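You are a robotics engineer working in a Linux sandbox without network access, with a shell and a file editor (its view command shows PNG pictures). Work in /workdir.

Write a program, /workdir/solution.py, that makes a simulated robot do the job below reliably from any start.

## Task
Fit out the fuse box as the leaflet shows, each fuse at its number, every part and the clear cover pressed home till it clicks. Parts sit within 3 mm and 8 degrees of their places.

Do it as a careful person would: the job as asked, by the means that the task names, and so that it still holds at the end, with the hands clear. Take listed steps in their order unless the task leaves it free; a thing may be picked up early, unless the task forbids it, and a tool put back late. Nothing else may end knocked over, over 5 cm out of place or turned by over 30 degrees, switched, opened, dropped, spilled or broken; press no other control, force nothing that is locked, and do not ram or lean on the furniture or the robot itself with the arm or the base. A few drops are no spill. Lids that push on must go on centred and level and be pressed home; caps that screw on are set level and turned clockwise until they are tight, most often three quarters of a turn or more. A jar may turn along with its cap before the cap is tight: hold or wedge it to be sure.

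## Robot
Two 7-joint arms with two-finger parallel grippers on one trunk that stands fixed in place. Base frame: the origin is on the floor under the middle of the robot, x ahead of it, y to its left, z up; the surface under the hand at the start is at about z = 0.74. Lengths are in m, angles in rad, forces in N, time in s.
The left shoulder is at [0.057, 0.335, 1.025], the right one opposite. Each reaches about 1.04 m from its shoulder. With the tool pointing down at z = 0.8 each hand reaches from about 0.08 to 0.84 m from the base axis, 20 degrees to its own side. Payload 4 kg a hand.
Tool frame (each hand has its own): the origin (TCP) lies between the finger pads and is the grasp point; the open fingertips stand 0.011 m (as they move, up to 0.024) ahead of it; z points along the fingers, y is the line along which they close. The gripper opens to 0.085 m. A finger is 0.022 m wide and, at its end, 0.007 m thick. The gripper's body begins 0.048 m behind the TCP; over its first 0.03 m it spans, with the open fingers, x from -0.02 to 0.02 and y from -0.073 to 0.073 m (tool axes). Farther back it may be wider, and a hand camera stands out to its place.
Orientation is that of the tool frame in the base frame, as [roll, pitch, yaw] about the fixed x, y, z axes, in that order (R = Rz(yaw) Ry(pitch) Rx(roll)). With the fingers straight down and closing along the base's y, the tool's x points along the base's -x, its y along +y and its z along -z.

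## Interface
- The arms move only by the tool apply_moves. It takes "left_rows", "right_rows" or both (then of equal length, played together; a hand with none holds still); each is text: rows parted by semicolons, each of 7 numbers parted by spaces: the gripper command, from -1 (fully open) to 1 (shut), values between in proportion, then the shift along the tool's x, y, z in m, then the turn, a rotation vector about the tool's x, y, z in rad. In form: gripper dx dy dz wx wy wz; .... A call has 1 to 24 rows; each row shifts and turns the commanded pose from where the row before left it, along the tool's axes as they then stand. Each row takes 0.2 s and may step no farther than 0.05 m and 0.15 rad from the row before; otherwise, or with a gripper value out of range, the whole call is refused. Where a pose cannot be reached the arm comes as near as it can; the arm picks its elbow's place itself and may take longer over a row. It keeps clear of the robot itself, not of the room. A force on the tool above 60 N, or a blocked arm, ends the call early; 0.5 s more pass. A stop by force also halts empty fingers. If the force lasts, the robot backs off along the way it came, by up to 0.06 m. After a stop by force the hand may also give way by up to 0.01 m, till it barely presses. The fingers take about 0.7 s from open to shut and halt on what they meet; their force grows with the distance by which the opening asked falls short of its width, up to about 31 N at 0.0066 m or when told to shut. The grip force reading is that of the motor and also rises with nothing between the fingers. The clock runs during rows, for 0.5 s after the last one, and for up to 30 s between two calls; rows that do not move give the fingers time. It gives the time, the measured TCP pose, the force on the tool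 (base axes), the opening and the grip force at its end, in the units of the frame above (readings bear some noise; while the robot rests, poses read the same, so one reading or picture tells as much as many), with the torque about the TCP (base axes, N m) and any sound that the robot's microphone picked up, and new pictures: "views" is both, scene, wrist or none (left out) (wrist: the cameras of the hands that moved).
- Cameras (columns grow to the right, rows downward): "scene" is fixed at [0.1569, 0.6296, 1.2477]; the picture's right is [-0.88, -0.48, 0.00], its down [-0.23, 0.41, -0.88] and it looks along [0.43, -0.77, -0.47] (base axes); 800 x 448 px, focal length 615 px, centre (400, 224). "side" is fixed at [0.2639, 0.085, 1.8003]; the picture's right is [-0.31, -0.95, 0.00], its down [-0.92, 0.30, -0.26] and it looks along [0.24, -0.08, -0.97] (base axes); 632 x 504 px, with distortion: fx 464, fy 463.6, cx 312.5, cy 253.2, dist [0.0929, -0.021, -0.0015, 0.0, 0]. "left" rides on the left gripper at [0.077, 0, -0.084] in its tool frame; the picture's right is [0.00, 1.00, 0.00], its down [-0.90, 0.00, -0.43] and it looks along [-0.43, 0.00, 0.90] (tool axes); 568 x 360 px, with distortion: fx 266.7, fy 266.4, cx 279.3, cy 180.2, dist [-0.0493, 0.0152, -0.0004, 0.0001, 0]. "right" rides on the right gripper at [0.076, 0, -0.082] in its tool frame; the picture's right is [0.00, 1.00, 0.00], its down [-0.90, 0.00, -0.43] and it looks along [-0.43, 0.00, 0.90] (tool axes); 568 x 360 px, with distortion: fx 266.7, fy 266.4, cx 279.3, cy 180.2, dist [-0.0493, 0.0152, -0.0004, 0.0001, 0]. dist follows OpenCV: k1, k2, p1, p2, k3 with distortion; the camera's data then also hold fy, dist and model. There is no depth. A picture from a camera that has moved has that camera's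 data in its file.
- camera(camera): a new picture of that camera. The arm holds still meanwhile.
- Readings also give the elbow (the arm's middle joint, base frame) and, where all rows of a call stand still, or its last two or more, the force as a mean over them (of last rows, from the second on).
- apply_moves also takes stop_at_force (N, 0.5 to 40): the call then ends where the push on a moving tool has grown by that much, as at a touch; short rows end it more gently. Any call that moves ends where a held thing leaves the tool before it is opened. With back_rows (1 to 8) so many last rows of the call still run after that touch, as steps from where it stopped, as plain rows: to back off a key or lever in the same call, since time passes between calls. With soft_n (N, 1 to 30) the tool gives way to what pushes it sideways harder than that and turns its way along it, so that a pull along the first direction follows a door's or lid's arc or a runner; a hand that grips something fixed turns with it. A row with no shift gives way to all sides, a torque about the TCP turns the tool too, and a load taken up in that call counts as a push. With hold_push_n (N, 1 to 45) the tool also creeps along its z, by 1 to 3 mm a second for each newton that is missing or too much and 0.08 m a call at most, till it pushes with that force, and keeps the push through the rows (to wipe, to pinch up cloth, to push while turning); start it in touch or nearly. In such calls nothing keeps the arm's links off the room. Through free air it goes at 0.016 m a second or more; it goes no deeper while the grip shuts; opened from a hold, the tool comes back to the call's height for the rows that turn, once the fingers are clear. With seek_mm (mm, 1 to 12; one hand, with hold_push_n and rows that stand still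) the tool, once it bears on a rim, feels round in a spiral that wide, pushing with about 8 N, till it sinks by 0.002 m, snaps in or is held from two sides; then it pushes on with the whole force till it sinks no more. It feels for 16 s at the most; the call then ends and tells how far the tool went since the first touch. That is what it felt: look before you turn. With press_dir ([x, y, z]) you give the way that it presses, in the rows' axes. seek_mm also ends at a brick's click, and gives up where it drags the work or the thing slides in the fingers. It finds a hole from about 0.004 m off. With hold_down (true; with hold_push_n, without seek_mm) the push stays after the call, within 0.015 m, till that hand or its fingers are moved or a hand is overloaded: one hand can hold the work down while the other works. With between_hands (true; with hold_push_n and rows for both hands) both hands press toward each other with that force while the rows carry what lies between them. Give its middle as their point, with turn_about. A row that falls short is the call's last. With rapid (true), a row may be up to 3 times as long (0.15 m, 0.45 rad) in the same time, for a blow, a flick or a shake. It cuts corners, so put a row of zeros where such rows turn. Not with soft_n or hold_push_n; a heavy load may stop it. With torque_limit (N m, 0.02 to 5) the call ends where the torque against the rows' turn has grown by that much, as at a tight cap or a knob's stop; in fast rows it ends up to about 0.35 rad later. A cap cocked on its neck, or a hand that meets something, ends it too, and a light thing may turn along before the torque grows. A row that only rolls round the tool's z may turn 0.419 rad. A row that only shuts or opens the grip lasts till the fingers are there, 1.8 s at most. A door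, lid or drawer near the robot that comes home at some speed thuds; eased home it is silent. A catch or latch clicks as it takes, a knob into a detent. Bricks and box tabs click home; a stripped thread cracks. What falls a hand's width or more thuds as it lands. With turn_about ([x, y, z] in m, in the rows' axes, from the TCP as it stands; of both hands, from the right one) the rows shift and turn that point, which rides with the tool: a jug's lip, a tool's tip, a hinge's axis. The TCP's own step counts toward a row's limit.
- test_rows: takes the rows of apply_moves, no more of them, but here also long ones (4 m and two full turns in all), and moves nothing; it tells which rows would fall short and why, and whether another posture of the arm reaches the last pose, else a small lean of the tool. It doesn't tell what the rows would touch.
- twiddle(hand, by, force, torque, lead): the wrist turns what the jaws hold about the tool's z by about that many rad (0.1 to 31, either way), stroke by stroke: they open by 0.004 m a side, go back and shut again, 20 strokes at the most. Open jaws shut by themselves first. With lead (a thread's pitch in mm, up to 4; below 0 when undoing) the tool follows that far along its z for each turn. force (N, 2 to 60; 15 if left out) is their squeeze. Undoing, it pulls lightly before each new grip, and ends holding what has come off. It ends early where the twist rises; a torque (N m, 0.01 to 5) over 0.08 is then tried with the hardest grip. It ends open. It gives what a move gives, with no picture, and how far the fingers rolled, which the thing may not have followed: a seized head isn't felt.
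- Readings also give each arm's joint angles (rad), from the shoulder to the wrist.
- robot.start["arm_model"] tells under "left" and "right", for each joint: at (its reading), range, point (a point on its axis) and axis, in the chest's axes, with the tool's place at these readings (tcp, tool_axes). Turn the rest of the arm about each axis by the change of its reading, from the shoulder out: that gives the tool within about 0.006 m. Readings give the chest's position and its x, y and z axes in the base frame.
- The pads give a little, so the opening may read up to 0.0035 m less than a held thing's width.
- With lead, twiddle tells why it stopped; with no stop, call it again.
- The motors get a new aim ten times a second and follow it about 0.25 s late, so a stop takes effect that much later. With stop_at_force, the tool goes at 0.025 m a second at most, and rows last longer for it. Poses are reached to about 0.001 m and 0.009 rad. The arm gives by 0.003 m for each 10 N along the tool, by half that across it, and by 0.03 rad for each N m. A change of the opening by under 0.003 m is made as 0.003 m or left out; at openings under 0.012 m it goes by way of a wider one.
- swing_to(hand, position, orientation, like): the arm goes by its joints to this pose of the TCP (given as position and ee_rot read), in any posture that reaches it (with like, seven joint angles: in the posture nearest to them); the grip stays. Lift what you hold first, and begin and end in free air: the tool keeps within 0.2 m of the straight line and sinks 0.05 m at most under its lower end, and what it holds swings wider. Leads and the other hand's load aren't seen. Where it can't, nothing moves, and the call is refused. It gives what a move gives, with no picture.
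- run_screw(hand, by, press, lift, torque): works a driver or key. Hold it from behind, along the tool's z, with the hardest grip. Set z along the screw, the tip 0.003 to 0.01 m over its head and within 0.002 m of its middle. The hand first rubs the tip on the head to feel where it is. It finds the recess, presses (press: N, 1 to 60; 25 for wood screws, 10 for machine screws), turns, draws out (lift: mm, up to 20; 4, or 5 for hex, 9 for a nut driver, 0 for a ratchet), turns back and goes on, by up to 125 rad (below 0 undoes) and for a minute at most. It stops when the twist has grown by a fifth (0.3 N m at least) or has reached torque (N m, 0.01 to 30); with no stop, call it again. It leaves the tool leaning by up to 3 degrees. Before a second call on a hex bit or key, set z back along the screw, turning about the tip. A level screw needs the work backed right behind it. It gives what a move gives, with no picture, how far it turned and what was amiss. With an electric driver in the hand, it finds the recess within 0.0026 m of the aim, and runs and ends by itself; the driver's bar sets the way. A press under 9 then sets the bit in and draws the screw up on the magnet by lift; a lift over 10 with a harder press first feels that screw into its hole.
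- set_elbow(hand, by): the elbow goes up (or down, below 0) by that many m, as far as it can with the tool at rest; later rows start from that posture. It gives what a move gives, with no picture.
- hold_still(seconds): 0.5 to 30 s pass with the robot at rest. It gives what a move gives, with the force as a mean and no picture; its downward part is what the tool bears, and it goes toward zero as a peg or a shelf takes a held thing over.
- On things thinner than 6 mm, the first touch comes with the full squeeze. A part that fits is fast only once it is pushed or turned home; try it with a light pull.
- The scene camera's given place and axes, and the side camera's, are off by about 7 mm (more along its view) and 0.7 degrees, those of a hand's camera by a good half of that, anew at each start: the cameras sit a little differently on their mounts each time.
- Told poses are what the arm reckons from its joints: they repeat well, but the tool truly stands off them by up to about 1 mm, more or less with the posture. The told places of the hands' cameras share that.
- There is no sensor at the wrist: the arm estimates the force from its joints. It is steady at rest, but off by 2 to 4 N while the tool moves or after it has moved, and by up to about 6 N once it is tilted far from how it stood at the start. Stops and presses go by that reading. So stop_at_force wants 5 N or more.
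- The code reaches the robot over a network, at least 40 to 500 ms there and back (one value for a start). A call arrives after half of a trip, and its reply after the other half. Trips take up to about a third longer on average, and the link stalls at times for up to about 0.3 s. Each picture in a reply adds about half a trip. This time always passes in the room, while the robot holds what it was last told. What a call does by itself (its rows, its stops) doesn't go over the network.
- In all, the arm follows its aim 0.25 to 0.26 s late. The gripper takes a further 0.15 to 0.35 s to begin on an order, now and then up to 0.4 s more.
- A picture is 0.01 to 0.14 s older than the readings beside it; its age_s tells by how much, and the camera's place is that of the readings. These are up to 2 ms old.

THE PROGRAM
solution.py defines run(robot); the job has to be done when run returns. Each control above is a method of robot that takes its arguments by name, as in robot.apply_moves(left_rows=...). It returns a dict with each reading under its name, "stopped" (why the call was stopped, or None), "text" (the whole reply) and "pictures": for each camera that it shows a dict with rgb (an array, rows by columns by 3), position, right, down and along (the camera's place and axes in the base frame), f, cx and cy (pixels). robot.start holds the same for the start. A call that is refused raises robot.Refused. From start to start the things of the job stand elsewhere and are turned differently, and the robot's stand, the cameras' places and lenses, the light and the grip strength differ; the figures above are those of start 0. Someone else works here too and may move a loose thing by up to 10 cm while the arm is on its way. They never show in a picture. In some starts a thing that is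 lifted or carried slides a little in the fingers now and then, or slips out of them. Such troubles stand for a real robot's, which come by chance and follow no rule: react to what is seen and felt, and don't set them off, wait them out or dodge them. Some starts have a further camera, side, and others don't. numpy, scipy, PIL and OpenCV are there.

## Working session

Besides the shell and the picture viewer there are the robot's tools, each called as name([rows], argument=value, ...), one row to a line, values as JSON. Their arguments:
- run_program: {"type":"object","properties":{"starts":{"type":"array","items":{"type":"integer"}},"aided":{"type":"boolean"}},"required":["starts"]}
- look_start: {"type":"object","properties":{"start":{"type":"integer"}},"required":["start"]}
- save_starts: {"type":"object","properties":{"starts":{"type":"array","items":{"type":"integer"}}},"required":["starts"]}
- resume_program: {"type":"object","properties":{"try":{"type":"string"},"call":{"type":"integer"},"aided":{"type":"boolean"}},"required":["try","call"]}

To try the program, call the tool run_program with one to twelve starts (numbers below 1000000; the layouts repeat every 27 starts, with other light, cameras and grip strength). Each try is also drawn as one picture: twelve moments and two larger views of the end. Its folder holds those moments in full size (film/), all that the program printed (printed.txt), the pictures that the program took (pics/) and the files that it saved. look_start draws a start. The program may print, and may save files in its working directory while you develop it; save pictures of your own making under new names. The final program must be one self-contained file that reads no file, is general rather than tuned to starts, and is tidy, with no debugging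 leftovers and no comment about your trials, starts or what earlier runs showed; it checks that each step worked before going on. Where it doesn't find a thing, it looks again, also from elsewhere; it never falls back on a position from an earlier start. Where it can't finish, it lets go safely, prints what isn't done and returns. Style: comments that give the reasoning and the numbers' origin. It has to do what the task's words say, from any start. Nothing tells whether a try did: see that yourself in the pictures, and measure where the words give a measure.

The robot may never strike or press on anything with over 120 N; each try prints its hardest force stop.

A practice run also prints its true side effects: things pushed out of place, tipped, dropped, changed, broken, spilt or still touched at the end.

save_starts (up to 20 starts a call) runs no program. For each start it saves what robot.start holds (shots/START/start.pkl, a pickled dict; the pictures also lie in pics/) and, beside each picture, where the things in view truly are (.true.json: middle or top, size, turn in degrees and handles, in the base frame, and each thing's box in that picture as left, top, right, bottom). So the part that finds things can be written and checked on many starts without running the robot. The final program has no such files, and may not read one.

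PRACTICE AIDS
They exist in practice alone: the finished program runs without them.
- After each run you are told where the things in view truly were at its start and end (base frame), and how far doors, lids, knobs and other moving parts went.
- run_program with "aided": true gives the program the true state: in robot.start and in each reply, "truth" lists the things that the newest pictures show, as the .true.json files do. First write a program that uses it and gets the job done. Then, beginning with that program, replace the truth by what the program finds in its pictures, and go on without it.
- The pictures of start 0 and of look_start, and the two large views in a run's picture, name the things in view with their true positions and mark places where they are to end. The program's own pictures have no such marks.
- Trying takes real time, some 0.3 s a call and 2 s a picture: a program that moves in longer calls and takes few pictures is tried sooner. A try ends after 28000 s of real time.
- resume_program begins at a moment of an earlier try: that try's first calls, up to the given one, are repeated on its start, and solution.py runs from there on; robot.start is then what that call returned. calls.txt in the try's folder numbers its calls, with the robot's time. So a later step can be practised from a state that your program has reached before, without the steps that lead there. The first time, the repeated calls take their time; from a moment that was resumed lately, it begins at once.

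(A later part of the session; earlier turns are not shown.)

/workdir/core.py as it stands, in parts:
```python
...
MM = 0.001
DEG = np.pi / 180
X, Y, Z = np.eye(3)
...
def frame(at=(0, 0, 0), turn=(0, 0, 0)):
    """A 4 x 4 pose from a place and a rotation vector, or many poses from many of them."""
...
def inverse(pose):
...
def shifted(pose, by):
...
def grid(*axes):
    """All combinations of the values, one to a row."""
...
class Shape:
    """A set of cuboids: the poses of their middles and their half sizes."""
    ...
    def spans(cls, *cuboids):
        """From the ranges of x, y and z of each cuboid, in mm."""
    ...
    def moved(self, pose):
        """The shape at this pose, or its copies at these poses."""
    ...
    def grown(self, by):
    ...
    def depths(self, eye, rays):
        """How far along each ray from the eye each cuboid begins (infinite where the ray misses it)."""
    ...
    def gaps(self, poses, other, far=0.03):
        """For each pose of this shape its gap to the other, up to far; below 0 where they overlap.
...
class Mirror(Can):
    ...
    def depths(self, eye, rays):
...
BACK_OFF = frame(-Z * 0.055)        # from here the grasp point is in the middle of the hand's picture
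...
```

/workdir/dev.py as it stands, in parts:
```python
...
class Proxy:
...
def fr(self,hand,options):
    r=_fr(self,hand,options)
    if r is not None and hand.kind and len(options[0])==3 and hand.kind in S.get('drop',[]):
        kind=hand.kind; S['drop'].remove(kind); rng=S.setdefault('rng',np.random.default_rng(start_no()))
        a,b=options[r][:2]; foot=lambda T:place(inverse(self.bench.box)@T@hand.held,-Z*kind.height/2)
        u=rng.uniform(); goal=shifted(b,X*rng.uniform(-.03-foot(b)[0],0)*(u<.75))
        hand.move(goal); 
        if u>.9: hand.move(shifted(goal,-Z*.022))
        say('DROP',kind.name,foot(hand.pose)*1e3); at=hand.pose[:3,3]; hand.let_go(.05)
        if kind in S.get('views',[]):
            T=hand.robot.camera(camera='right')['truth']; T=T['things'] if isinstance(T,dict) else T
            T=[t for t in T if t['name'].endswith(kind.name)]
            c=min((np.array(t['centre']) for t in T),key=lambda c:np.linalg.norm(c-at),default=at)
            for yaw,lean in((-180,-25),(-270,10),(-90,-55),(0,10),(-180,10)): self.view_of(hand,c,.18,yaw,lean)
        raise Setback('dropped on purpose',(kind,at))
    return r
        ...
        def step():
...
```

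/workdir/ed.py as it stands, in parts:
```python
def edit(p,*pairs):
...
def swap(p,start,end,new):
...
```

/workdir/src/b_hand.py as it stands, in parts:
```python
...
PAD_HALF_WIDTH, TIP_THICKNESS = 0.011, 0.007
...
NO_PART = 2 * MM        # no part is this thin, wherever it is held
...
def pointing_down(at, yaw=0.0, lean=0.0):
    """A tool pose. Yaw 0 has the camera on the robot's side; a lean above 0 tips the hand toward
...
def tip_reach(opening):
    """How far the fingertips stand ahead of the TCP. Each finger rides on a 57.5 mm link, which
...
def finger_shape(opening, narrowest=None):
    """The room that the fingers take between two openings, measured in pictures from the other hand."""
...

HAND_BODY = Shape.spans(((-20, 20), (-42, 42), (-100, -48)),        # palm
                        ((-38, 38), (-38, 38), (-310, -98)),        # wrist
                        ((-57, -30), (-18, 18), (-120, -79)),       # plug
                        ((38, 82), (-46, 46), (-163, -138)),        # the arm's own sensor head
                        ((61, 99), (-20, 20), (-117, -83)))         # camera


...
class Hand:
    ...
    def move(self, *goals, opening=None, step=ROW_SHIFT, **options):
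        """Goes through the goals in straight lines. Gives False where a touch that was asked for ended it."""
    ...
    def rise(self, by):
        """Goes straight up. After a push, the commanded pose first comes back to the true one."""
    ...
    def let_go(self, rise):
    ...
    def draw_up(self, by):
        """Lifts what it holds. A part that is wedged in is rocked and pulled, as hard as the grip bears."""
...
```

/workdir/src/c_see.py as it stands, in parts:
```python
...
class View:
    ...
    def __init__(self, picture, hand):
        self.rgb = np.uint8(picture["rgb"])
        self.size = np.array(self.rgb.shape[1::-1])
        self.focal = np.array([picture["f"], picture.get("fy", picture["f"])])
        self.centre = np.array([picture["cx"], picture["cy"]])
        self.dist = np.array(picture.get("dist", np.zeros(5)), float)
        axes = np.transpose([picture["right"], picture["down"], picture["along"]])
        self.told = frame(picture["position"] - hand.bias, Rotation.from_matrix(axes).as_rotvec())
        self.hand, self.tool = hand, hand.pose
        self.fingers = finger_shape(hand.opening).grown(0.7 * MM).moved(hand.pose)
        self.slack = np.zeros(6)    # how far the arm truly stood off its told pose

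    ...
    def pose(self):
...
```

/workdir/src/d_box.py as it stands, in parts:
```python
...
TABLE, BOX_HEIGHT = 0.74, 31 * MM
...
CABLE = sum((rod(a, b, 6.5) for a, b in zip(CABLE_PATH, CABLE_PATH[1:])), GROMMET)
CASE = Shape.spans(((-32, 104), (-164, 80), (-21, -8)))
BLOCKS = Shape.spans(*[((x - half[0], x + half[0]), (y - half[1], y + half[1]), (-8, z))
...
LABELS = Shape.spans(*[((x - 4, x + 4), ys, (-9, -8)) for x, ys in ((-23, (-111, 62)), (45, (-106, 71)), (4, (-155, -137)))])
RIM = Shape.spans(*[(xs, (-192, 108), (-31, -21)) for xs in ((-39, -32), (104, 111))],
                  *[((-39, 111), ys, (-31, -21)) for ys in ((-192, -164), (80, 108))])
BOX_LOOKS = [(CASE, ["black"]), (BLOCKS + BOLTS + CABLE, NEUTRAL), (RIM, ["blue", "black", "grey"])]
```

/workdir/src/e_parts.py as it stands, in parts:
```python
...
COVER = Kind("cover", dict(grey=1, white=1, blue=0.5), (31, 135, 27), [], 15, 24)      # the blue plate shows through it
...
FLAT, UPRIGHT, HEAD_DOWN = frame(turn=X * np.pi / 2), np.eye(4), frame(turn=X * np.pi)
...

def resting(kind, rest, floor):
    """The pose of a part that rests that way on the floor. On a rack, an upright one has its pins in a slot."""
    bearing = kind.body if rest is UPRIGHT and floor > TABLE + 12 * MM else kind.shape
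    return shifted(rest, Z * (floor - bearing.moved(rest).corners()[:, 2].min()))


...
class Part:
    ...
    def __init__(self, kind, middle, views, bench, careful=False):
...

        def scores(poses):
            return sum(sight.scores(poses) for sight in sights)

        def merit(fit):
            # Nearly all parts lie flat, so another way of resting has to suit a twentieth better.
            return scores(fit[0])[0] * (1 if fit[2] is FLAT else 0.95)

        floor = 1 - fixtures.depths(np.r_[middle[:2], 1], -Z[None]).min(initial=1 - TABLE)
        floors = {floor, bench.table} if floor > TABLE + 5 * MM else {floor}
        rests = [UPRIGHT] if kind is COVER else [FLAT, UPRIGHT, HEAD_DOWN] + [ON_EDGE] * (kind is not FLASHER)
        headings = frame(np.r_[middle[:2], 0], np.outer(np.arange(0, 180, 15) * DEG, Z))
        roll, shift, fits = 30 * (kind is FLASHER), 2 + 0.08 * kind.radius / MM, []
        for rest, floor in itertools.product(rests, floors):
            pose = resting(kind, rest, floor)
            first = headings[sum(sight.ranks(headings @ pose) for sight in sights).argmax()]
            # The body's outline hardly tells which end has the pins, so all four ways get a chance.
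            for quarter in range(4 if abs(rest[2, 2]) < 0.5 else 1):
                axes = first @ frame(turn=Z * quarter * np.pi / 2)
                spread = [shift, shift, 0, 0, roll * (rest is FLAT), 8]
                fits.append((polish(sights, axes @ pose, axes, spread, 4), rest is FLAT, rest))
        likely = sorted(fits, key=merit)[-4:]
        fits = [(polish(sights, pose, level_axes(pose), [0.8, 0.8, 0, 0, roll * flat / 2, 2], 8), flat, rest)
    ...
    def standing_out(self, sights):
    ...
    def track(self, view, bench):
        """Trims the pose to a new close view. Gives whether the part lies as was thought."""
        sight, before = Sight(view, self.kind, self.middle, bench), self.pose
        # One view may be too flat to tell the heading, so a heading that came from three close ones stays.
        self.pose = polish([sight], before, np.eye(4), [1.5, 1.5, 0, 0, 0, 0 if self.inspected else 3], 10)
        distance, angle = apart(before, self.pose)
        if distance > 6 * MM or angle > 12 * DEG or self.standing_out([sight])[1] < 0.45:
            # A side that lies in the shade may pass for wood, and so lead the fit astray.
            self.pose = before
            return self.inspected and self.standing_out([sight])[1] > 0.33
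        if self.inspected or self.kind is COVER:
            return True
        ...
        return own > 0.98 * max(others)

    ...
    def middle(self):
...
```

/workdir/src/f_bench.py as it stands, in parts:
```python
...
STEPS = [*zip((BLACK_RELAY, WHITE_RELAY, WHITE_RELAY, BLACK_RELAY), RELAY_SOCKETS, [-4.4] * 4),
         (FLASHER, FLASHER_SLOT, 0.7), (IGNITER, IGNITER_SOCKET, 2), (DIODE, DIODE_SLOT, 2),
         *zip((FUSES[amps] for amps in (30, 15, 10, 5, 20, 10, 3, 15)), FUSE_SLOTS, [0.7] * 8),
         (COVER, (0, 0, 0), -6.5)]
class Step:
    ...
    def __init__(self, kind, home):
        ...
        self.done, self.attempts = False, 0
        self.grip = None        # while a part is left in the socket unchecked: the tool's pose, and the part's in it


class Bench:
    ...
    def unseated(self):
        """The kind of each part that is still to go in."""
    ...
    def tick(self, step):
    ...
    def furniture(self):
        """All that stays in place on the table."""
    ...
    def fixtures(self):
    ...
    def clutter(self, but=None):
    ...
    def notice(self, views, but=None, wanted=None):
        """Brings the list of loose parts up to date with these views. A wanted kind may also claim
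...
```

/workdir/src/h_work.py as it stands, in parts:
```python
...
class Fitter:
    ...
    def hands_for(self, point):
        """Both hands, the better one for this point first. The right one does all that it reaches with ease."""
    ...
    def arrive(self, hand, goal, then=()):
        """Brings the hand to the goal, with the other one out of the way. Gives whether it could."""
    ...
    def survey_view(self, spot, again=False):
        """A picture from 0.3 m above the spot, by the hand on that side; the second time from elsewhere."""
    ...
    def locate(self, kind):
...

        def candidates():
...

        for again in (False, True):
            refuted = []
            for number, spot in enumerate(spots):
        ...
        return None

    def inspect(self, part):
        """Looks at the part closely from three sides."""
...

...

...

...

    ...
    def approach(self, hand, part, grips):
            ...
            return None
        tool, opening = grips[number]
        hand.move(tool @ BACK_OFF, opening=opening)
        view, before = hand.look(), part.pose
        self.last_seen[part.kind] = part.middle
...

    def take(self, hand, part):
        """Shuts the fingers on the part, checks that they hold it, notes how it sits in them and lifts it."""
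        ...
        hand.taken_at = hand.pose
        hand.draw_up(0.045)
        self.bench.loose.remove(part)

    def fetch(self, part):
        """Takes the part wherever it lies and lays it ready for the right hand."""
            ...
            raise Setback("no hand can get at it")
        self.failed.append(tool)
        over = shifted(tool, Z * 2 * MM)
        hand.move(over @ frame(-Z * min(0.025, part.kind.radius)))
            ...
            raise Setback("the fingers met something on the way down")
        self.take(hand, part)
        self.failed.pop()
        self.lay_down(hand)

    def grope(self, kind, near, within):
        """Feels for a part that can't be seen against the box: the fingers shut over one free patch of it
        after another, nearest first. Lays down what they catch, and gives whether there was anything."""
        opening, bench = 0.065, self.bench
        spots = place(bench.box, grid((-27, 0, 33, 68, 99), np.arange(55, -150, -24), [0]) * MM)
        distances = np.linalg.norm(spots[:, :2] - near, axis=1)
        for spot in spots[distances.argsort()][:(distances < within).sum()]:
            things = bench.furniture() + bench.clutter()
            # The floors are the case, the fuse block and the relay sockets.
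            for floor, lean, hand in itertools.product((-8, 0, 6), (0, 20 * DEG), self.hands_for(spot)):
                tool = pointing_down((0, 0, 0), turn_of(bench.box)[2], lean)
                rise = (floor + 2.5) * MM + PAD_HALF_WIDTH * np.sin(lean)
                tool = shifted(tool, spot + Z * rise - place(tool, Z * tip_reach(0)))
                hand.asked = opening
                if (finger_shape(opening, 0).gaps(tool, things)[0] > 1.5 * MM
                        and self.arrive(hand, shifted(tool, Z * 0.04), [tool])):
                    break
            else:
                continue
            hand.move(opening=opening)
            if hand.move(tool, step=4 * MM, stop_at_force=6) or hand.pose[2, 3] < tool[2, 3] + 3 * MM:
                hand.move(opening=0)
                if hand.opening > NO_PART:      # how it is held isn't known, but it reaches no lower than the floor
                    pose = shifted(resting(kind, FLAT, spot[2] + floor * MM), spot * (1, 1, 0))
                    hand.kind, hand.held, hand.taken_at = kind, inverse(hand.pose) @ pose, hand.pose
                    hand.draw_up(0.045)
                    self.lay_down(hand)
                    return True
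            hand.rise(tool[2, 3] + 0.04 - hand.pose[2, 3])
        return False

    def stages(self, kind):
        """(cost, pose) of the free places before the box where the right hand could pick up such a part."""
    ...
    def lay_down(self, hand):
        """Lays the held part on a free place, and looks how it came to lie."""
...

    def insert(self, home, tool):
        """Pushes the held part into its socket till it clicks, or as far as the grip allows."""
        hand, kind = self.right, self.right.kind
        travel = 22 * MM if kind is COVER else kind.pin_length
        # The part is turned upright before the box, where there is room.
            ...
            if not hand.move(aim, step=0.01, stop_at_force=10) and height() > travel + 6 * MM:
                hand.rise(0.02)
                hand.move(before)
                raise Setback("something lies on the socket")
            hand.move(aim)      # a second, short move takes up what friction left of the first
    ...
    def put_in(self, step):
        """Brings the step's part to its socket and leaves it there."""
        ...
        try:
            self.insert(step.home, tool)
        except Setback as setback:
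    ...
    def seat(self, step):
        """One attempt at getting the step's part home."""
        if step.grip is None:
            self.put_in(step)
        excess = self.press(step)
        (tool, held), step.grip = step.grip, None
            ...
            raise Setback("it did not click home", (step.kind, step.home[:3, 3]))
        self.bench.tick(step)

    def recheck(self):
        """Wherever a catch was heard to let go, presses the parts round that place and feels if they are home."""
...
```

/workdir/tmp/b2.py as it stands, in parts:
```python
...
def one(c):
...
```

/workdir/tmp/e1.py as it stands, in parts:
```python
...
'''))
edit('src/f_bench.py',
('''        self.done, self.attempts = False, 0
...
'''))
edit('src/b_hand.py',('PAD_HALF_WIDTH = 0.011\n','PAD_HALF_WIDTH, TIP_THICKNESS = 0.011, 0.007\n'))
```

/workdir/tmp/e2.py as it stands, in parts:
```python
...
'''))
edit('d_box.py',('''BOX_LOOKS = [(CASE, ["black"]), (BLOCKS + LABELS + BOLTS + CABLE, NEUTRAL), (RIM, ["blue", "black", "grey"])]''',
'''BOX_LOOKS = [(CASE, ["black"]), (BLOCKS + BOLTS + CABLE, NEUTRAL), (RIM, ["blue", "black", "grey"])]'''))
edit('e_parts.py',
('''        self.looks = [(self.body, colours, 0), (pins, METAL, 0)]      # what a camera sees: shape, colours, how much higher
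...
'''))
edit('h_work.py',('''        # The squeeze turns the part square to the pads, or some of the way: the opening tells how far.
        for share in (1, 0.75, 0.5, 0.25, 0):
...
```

```bash
cd /workdir && python - <<'E'
from ed import edit,swap
edit('d_box.py',('CASE = Shape.spans(((-32, 104), (-164, 80), (-21, -8)))','CASE = Shape.spans(((-31.5, 96), (-167, 80), (-21, -8)))'),
 ('for xs in ((-39, -32), (104, 111))]','for xs in ((-39, -31), (95, 111))]'),('for ys in ((-192, -164), (80, 108))]','for ys in ((-192, -166), (79, 108))]'))
edit('b_hand.py',('''HAND_BODY = Shape.spans(((-20, 20), (-42, 42), (-100, -48)),        # palm
                        ((-38, 38), (-38, 38), (-310, -98)),        # wrist
                        ((-57, -30), (-18, 18), (-120, -79)),       # plug
                        ((38, 82), (-46, 46), (-163, -138)),        # the arm's own sensor head
                        ((61, 99), (-20, 20), (-117, -83)))         # camera
''','''PALM = Shape.spans(((-20, 20), (-42, 42), (-100, -48)))
HAND_BODY = PALM + Shape.spans(((-38, 38), (-38, 38), (-310, -98)),     # wrist
                               ((-57, -30), (-18, 18), (-120, -79)),    # plug
                               ((38, 82), (-46, 46), (-163, -138)),     # the arm's own sensor head
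                               ((61, 99), (-20, 20), (-117, -83)))      # camera
'''))
edit('c_see.py',('self.fingers = finger_shape(hand.opening).grown(0.7 * MM).moved(hand.pose)','self.fingers = (finger_shape(hand.opening).grown(0.7 * MM) + PALM).moved(hand.pose)'))
edit('e_parts.py',('''        floor = 1 - fixtures.depths(np.r_[middle[:2], 1], -Z[None]).min(initial=1 - TABLE)
        floors = {floor, bench.table} if floor > TABLE + 5 * MM else {floor}
''','''        # What seems to lie on a rack or a socket may lie beside it, on the table or on the case.
        floor, ground = (1 - shape.depths(np.r_[middle[:2], 1], -Z[None]).min(initial=1 - bench.table)
                         for shape in (fixtures, CASE.grown((-4 * MM, -4 * MM, 0)).moved(bench.box)))
        floors = {floor, ground} if floor > ground + 5 * MM else {floor}
'''),
('''    bearing = kind.body if rest is UPRIGHT and floor > TABLE + 12 * MM else kind.shape''','''    bearing = kind.body if rest is UPRIGHT and slotted else kind.shape'''),
('''def resting(kind, rest, floor):
    """The pose of a part that rests that way on the floor. On a rack, an upright one has its pins in a slot."""''',
'''def resting(kind, rest, floor, slotted=False):
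    """The pose of a part that rests that way on the floor. If that has slots, an upright one has its pins in one."""'''),
('pose = resting(kind, rest, floor)','pose = resting(kind, rest, floor, slotted=floor > ground + 7 * MM and floor > TABLE + 12 * MM)'),
('return self.inspected and self.standing_out([sight])[1] > 0.33','return self.inspected and self.standing_out([sight])[1] > 0.15'))
edit('f_bench.py',('''        self.grip = None        # while''','''        self.blocked = False    # something was felt to lie on the socket
        self.grip = None        # while'''))
swap('h_work.py','''        for again in (False, True):
            refuted = []''','    def inspect(self, part):','''        def remoteness(part):       # one that lies on the box has to come away first
            return np.linalg.norm(part.middle[:2] - last) - 0.3 * part.quality - (part.middle[2] > TABLE + 0.025)

        for again in (False, True):
            refuted = []
            for number, spot in enumerate(spots):
                # A twin that is not accounted for may have fallen onto the box, so it is sought nearby first.
                count = 1 if again or number > 4 else self.bench.unseated.count(kind)
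                while len(parts := sorted(candidates(), key=remoteness)[:count]) == count:
                    unsure = [part for part in parts if part.needs_a_look]
                    if not unsure:
                        return parts[0]
                    refuted.append(unsure[0].middle)
                    self.inspect(unsure[0])
                if number != 4 or kind is COVER or not self.grope(kind, last, np.inf if again else 0.06):
                    self.bench.notice(self.survey_view(spot, again), wanted=kind)
        return None

''')
swap('h_work.py','    def grope(self','    def stages(self, kind):','''    def grope(self, kind, near, within):
        """Feels for a part that can't be seen against the box: the fingers shut over one free patch of it
        after another, nearest first. Lays down what they catch, and gives whether there was anything."""
        opening, bench = 0.065, self.bench
        # They shut along the two lanes of the case, and across each socket.
        lanes = frame(grid((-27, 33), np.arange(55, -150, -24), [-8]) * MM)
        sockets = frame(np.array([socket for _, socket, _ in STEPS[:-1]]) * MM, Z * np.pi / 2)
        patches = bench.box @ np.r_[sockets, lanes]
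        distances = np.linalg.norm(patches[:, :2, 3] - near, axis=1)
        for patch in patches[distances.argsort()][:(distances < within).sum()]:
            for lean, hand in itertools.product((0, -20 * DEG, 20 * DEG), self.hands_for(patch[:3, 3])):
                tool = patch @ pointing_down((0, 0, 0), 0, lean) @ frame(-Z * tip_reach(0))
                tool, hand.asked = shifted(tool, Z * (2.5 * MM + PAD_HALF_WIDTH * abs(np.sin(lean)))), opening
                if (finger_shape(opening, 0).gaps(tool, bench.furniture() + bench.clutter())[0] > 1.5 * MM
                        and self.arrive(hand, shifted(tool, Z * 0.045), [tool])):
                    break
            else:
                continue
            hand.move(opening=opening)
            if hand.move(tool, step=4 * MM, stop_at_force=6) or hand.pose[2, 3] < tool[2, 3] + 3 * MM:
                hand.move(opening=0)
                if hand.opening > NO_PART:      # how it is held isn't known, but it reaches little lower than the tips
                    hand.kind, hand.held = kind, inverse(hand.pose) @ patch @ resting(kind, FLAT, -kind.pin_length)
                    hand.taken_at = hand.pose
                    hand.draw_up(0.045)
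                    self.lay_down(hand)
                    return True
            hand.rise(tool[2, 3] + 0.045 - hand.pose[2, 3])
        return False

''')
edit('h_work.py',('''        tool, opening = grips[number]
        hand.move(tool @ BACK_OFF, opening=opening)''','''        tool, opening = grips[number]
        self.failed.append(tool)        # till it has worked
        hand.move(tool @ BACK_OFF, opening=opening)'''),
('''        self.failed.append(tool)
        over =''','''        over ='''),
('''        self.take(hand, part)
        self.failed.pop()
''','''        self.take(hand, part)
'''),
('''        hand.draw_up(0.045)
        self.bench.loose.remove(part)
''','''        hand.draw_up(0.045)
        self.bench.loose.remove(part)
        self.failed.pop()
'''),
('''        self.bench.tick(step)
''','''        self.bench.tick(step)
        self.failed = []
'''),
('''    def insert(self, home, tool):
        """Pushes the held part into its socket till it clicks, or as far as the grip allows."""
        hand, kind = self.right, self.right.kind
''','''    def insert(self, step, tool):
        """Pushes the held part into its socket till it clicks, or as far as the grip allows."""
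        hand, kind, home = self.right, step.kind, step.home
'''),
('''                hand.rise(0.02)
                hand.move(before)
''','''                step.blocked = True
                hand.rise(0.02)
                hand.move(before)
'''),
('self.insert(step.home, tool)','self.insert(step, tool)'),
('''        if step.grip is None:
            self.put_in(step)
''','''        if step.blocked:
            step.blocked = False
            self.grope(step.kind, step.home[:2, 3], 0.045)
        if step.grip is None:
            self.put_in(step)
'''))
edit('/workdir/dev.py',("at=hand.pose[:3,3]; hand.let_go(.05)","at=(hand.pose@hand.held)[:3,3]; hand.let_go(.05)"))
E
./build.sh; OMP_NUM_THREADS=1 python tmp/b2.py 'relay.*ON|flasher|igniter|diode'
```

```text
100:197 black rel ON  [68. 57. 18.] seen -- -- -- | None
102:185 black rel ON  [28. 55. 10.] seen -- -- -- | None
93:170 black rel ON  [68. 56. 18.] seen -- -- -- | None
94:187 black rel ON  [23. 34.  4.] seen -- -- -- | None
96:169 black rel ON  [42. 55. 10.] seen -- -- -- | None
97:168 black rel ON  [40. 57.  9.] seen  | None
98:173 black rel ON  [69. 55. 18.] seen -- -- -- | None
99:166 black rel ON  [26. 56. 11.] seen -- -- -- | None
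102:357 white rel ON  [68. 21. 18.] seen -- -- --
81:317 white rel ON  [68. 19. 19.] seen -- -- --
94:329 white rel ON  [-27.  19.  11.] seen -- 0.73 -- | white e[ 0 -1 -2] tilt 5/0 yaw -88 q0.65
94:378 white rel ON  [-27.  19.  11.] seen -- 0.56 -- | None
102:851 flasher ON  [ 30. -61.   7.] seen 0.84 0.77 0.78
81:682 flasher ON  [ 35. -86.  12.] seen 0.75 0.79 0.57
92:819 flasher off [-157.  -24.  -16.] seen -- -- 0.68 | None
84:840 igniter ON  [  84. -145.   20.] seen 0.69 | igniter e[-2  0 -1] tilt 90/90 yaw 44 q0.76
99:727 igniter ON  [  33. -107.   20.] seen 0.90 | igniter e[ 0  0 -2] tilt 40/40 yaw 90 q0.80
100:726 igniter off [-99. -93. -19.] seen 0.90
86:784 igniter off [ -56. -288.   -7.] seen -- 0.62 | igniter e[-1  1 -1] tilt 180/180 yaw 89 q0.77
92:1228 igniter off [  20. -258.   -7.] seen 0.64 | igniter e[ 1 -1  0] tilt 180/180 yaw -90 q0.75
84:1084 diode ON  [  20. -111.    0.] seen 0.89 | diode e[-1  0 -1] tilt 100/99 yaw -89 q0.90
86:951 diode ON  [  30. -102.    6.] seen -- 0.60 -- | diode e[-1  1  0] tilt 173/180 yaw -82 q0.56
97:956 diode ON  [  -4. -183.  -14.] seen 0.93 0.85 -- | diode e[-1 -2  0] tilt 57/90 yaw 57 q0.86
96:689 diode off [-149. -114.  -19.] seen 0.64 | diode e[0 0 0] tilt 180/180 yaw 88 q0.73
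```

```bash
cd /workdir && cat build.sh && cat dev.py && cat solution.py && wc -l src/*.py core.py && ls runs | tail -15
```

```text
#!/bin/bash
cd /workdir; cat src/*.py > core.py
# development harness: logs every robot call to log.txt, pickles the views, keeps the tool's output short
import os
os.environ.setdefault('OMP_NUM_THREADS','1'); os.environ.setdefault('OPENBLAS_NUM_THREADS','1')
import sys,pickle,time,traceback,builtins,re
import core
from core import *
cv2.setNumThreads(1)
np.set_printoptions(suppress=True,precision=1,linewidth=200)
S=dict(n=0,F=None,clock=0,t0=time.time())
def log(*a):
    with open('log.txt','a') as f: builtins.print(*a,file=f)
def say(*a): log(f"## {S['n']} t={S['clock']:.0f} cpu={time.process_time():.0f} real={time.time()-S['t0']:.0f}",*a)
core.print=say
def where():
    return '/'.join(f.name for f in traceback.extract_stack() if f.filename.endswith('core.py') and f.name not in('run','fit_out','attempt','persist','seat','move','order','view_from','view_of','<genexpr>','arrive','reach','look'))
class Proxy:
    def __init__(s,r): s.r=r; s.start=r.start; s.Refused=r.Refused
    def __getattr__(s,name):
        def call(**k):
            S['n']+=1
            try: r=getattr(s.r,name)(**k)
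            except s.r.Refused as e: log(S['n'],where(),name,'REFUSED',str(e)[:200]); raise
            F=S['F']
            if name=='test_rows':
                if 'every row' not in r['text']: log(S['n'],where(),'no:',r['text'][:110].replace('\n','|'))
                return r
            S['clock']=r.get('clock',S['clock'])
            if S['clock']>S.get('cap',2600): raise RuntimeError('time cap')
            hn=k.get('hand') or k.get('camera') or ('left' if 'left_rows' in k else 'right'); h=getattr(F,hn)
            if name=='camera':
                B=F.bench or Bench(np.eye(4))
                pickle.dump(dict(pic=r['pictures'][hn],p=h.pose[:3,3],R=h.pose[:3,:3],w=h.opening,hand=hn,mount=h.mount.copy(),box=F.bench and F.bench.box,bias=h.bias,held=h.held,kind=h.kind and KINDS.index(h.kind),where=where(),truth=r.get('truth'),
                    seated=[(KINDS.index(s.kind),s.home) for s in B.seated],loose=[(KINDS.index(p.kind),p.pose) for p in B.loose],leaflet=(B.leaflet.poses,B.leaflet.halves)),open(f"v{S['n']:04d}.pkl",'wb'))
                t=''
                if h.kind and r.get('truth'):
                    T=r['truth']; T=T['things'] if isinstance(T,dict) else T; P=h.pose@h.held; c=place(P,-Z*h.kind.pin_length/2)
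                    q=min(T,key=lambda q:np.linalg.norm(q['centre']-c),default=None)
                    if q: t=f"truth-model {(q['centre']-c)*1e3} {q['name']} yaw {q.get('yaw')} tilt {q.get('tilt')} | model yaw {np.arctan2(P[1,0],P[0,0])/DEG:.0f} tilt {np.arccos(P[2,2].clip(-1,1))/DEG:.0f}"
                log(S['n'],where(),'look',t); return r
            opt={a:b for a,b in k.items() if a in('stop_at_force','hold_push_n')}
            heard=[l for l in r['text'].split('\n') if 'heard' in l]
            p=np.array(r[hn+'_position'])*1e3; extra=''
            if h.kind and ('insert' in where()):
                P=frame(p/1e3,Rotation.from_euler('xyz',r[hn+'_ee_rot']).as_rotvec())@h.held; extra=f"foot {place(inverse(F.bench.box)@P,-Z*h.kind.height/2)*1e3}"
            log(S['n'],f"{S['clock']:.0f}s",where(),hn[0],name if name!='apply_moves' else len(k[hn+'_rows'].split(';')),*opt.values(),p,f"w{r[hn+'_gripper_width']*1e3:.1f}",'F',np.array(r[hn+'_wrist_force']).round(),extra,*heard,(r['stopped'] or '')[8:90],
                f"{np.array(r[hn+'_joint angles'])} el {r[hn+'_elbow'][2]:.2f}" if any(f.name in('reach','untwist') for f in traceback.extract_stack()) else '')
            return r
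        return call
_init=Fitter.__init__
def init(self,robot): _init(self,robot); S['F']=self
Fitter.__init__=init
RN={id(None):'free',id(FLAT):'flat',id(UPRIGHT):'up',id(HEAD_DOWN):'down',id(ON_EDGE):'edge'}
def desc(p): return f"{p.kind.name} {p.middle*1e3} {RN[id(p.rest)]} head {turn_of(level_axes(p.pose))[2]/DEG:.0f} cant {cant(p.kind,p.pose)/DEG:.0f} q {p.quality:.2f} cr {int(p.crowded)}"+(f" roll {np.arcsin(p.pose[2,0])/DEG:.0f}" if p.kind is FLASHER else '')
_notice=Bench.notice
def notice(self,views,*a,**k):
    old=list(self.loose); _notice(self,views,*a,**k)
    for p in old:
        if p not in self.loose: log('   gone',desc(p))
    for p in self.loose:
        if p not in old: log('   new',desc(p))
Bench.notice=notice
_track=Part.track
def track(self,view,bench):
    b=self.pose; r=_track(self,view,bench); log('   track',r,desc(self),'moved',(self.middle-b[:3,3])*1e3,f'{apart(b,self.pose)[1]/DEG:.1f}'); return r
Part.track=track
_settle=Bench.settle
def settle(self,part,views):
    r=_settle(self,part,views); log('   inspected',part.kind.name,'->',r and desc(r)); return r
Bench.settle=settle
_fg=core.fetching_grips
def gdesc(part,T,o):
    l=inverse(level_pose(part))@T; a=np.abs(l[:3,1]).argmax()
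    return f"axis {a} off {np.arccos(min(1,abs(l[a,1])))/DEG:.0f} lean {np.arccos(min(1,-T[2,2]))/DEG:.0f} tilt {np.arcsin(T[2,1])/DEG:.0f} open {o*1e3:.0f} tiplow {finger_shape(o).moved(T).corners()[:,2].min()*1e3:.1f} aside {place(inverse(T),part.middle)[0]*1e3:.0f}"
def fg(part,hand,*a):
    t=time.process_time(); G=_fg(part,hand,*a); S['G']=G; log('   grips',hand.name,len(G),G and f'{G[0][0]:.1f} '+gdesc(part,*G[0][1:]),f'{time.process_time()-t:.1f}s'); return G
core.fetching_grips=fg
_appr=Fitter.approach
def appr(self,hand,part,grips):
    T=_appr(self,hand,part,grips)
    if T is not None: log('   chosen',gdesc(part,T,hand.asked),'at',(T[:3,3]+hand.bias)*1e3)
    return T
Fitter.approach=appr
_fr=Fitter.first_reached
def fr(self,hand,options):
    r=_fr(self,hand,options)
    if r is not None and hand.kind and len(options[0])==3 and hand.kind in S.get('drop',[]):
        kind=hand.kind; S['drop'].remove(kind); rng=S.setdefault('rng',np.random.default_rng(start_no()))
        a,b=options[r][:2]; foot=lambda T:place(inverse(self.bench.box)@T@hand.held,-Z*kind.height/2)
        u=rng.uniform(); goal=shifted(b,X*rng.uniform(-.03-foot(b)[0],0)*(u<.75))
        hand.move(goal); 
        if u>.9: hand.move(shifted(goal,-Z*.022))
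        say('DROP',kind.name,foot(hand.pose)*1e3); at=(hand.pose@hand.held)[:3,3]; hand.let_go(.05)
        if kind in S.get('views',[]):
            T=hand.robot.camera(camera='right')['truth']; T=T['things'] if isinstance(T,dict) else T
            T=[t for t in T if t['name'].endswith(kind.name)]
            c=min((np.array(t['centre']) for t in T),key=lambda c:np.linalg.norm(c-at),default=at)
            for yaw,lean in((-180,-25),(-270,10),(-90,-55),(0,10),(-180,10)): self.view_of(hand,c,.18,yaw,lean)
        raise Setback('dropped on purpose',(kind,at))
    return r
Fitter.first_reached=fr
_tick=Bench.tick
def tick(self,step): _tick(self,step); say(step.kind.name,'is home')
Bench.tick=tick
def fetch_only(self,steps=None):
    if steps is not None: return []
    B=self.bench; odd=[p for p in B.loose if not p.lies_free and p.quality>.65 and p.middle[0]>.45 and p.kind is not COVER]; missing=[]
    for p in odd:
        kind=p.kind; at=p.middle.copy()
        def step():
            self.last_seen[kind]=at
            cands=[q for q in B.loose if q.kind is kind and np.linalg.norm(q.middle-at)<.09]
            if not cands: B.notice(self.survey_view(at[:2]),wanted=kind); cands=[q for q in B.loose if q.kind is kind and np.linalg.norm(q.middle-at)<.09]
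            if not cands: return False
            q=min(cands,key=lambda q:np.linalg.norm(q.middle-at))
            if q.needs_a_look:
                self.inspect(q); cands=[r for r in B.loose if r.kind is kind and r.inspected and np.linalg.norm(r.middle-q.middle)<.03]
                if not cands: return False
                q=cands[0]
            d=desc(q); self.fetch(q); say('fetched',d); return True
        if not self.persist(kind.name,step): say('MISSING',kind.name)
    return []
def start_no(): return int(os.getcwd().split('start')[-1])
def main(robot,steps=None):
    if steps is not None:
        ns=Fitter.next_step
        def next_step(self,allowed):
            for k,s in enumerate(self.bench.steps):
                if k not in steps: s.attempts=99
            return next((s for s in self.bench.steps if not s.done and s.attempts<allowed),None)
        Fitter.next_step=next_step
    try: core.run(Proxy(robot))
    except Exception: say(traceback.format_exc()); builtins.print(traceback.format_exc()[-400:])
    say('end')
def resumed(robot,run,n):
    """A Fitter in the state that the try had at its picture n."""
    import glob
    P=Proxy(robot); m=pickle.load(open('/workdir/runs/036_start0/ik.pkl','rb')); P.start=dict({'arm_model':m['model'],'chest position':m['chest']},**P.start)
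    F=Fitter(P); S['n']=n
    fs=[f for f in sorted(glob.glob(f'/workdir/runs/{run}/v*.pkl')) if int(f[-8:-4])<=n]
    for h in F.hands:
        for f in fs[::-1]:
            d=pickle.load(open(f,'rb'))
            if d['hand']==h.name: h.mount=d['mount'].copy(); h.bias=d['bias']; h.read(h.reply); h.asked=h.opening; break
    d=pickle.load(open(fs[-1],'rb')); B=F.bench=Bench(d['box']); B.leaflet=Shape(*d['leaflet'])
    for k,p in d['seated']: min((s for s in B.steps if s.kind is KINDS[k]),key=lambda s:apart(s.home,p)[0]).done=True
    for k,pose in d['loose']:
        p=Part.__new__(Part); p.kind=KINDS[k]; p.pose=pose; p.inspected=False; p.views=[]; p.quality=.8; p.area=1e-4; p.score=1e-4
        p.rest=UPRIGHT if abs(pose[2,2])>.9 else FLAT if abs(pose[2,1])>.9 or p.kind is FLASHER else None
        p.crowded=p.kind.shape.gaps(p.pose,(RACKS+HARDWARE).moved(B.box))[0]<3*MM; B.loose.append(p)
    if d['kind'] is not None:
        h=getattr(F,d['hand']); h.kind=KINDS[d['kind']]; h.held=d['held']; h.asked=0
    return F
import sys; sys.path.insert(0,'/workdir')
import dev
from core import *
from dev import S,say,log
def cover_exp(F,tilt):
    h=F.right; B=F.bench
    F.persist('cover',lambda:F.fetch(F.locate(COVER)))
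    part=F.locate(COVER); c=part.middle; yaw=turn_of(level_axes(part.pose))[2]; B.loose.remove(part)
    things=B.clutter()+B.furniture()
    T0=frame(turn=X*tilt*DEG)@pointing_down((0,0,0),0)
    ys=sorted(np.arange(-.15,.25,.02),key=lambda y:-min((finger_shape(.031)+HAND_BODY+Shape.spans(((-70,70),(-50,30),(0,30)))).gaps(shifted(T0,(.39,y,.775)),things,.04)[0],.04)+abs(y-.08)*.02)
    for k in range(5):
        yaw=(yaw+np.pi/2+np.pi)%np.pi-np.pi/2 if k==0 else 0
        T=pointing_down(np.r_[c[:2],B.table+.016+tip_reach(.03)],yaw); h.asked=.06
        if F.first_reached(h,[(shifted(T,Z*.05),T)]) is None: say('no reach'); return
        h.move(T,step=.005,stop_at_force=7); h.move(opening=0); say('width',h.opening); h.rise(.06)
        G=shifted(T0,np.array([.39,ys[0],B.table+.045])-place(T0,Z*tip_reach(.03)))
        if F.first_reached(h,[(shifted(G,Z*.03),G)]) is None: say('no reach 2'); return
        h.move(G); h.move(shifted(G,-Z*.035),step=.002,stop_at_force=6); say('tip height',place(h.pose,Z*tip_reach(h.opening))[2]-B.table,h.opening)
        h.rise(.001); h.move(opening=h.opening+.008); h.move(h.pose@frame(-Z*.05),step=.01); h.rise(.03)
        h.asked=FULL_OPENING
        F.view_of(h,np.array([.39,ys[0],TABLE]),.3,-90,-25)
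        Tr=h.robot.camera(camera='right')['truth']; Tr=Tr['things'] if isinstance(Tr,dict) else Tr
        t=[t for t in Tr if 'cover' in t['name']][0]; say('ROLLED',t); c=np.array(t['centre'])
        for y,l in((-180,10),(-270,10),(-90,10),(-135,-10)): F.view_of(h,c,.2,y,l)
def run(robot):
    s=dev.start_no(); S['cap']=800
    if s>=148:
        def fit_out(self):
            try: cover_exp(self,{148:52,149:58,150:64,151:58}[s])
            except Setback as e: say('setback',e)
        Fitter.fit_out=fit_out; dev.main(robot)
    elif s>=146: S['drop']=[FLASHER,FLASHER]; dev.main(robot,[4])
    else: S['drop']=[BLACK_RELAY,BLACK_RELAY,WHITE_RELAY]; dev.main(robot,[0,1])
   167 src/a_base.py
   304 src/b_hand.py
   218 src/c_see.py
   102 src/d_box.py
   275 src/e_parts.py
   167 src/f_bench.py
   114 src/g_grips.py
   536 src/h_work.py
  1883 core.py
  3766 total
037_start105
037_start106
037_start107
038_start140
038_start141
038_start142
038_start143
038_start144
038_start145
038_start146
038_start147
038_start148
038_start149
038_start150
038_start151
```

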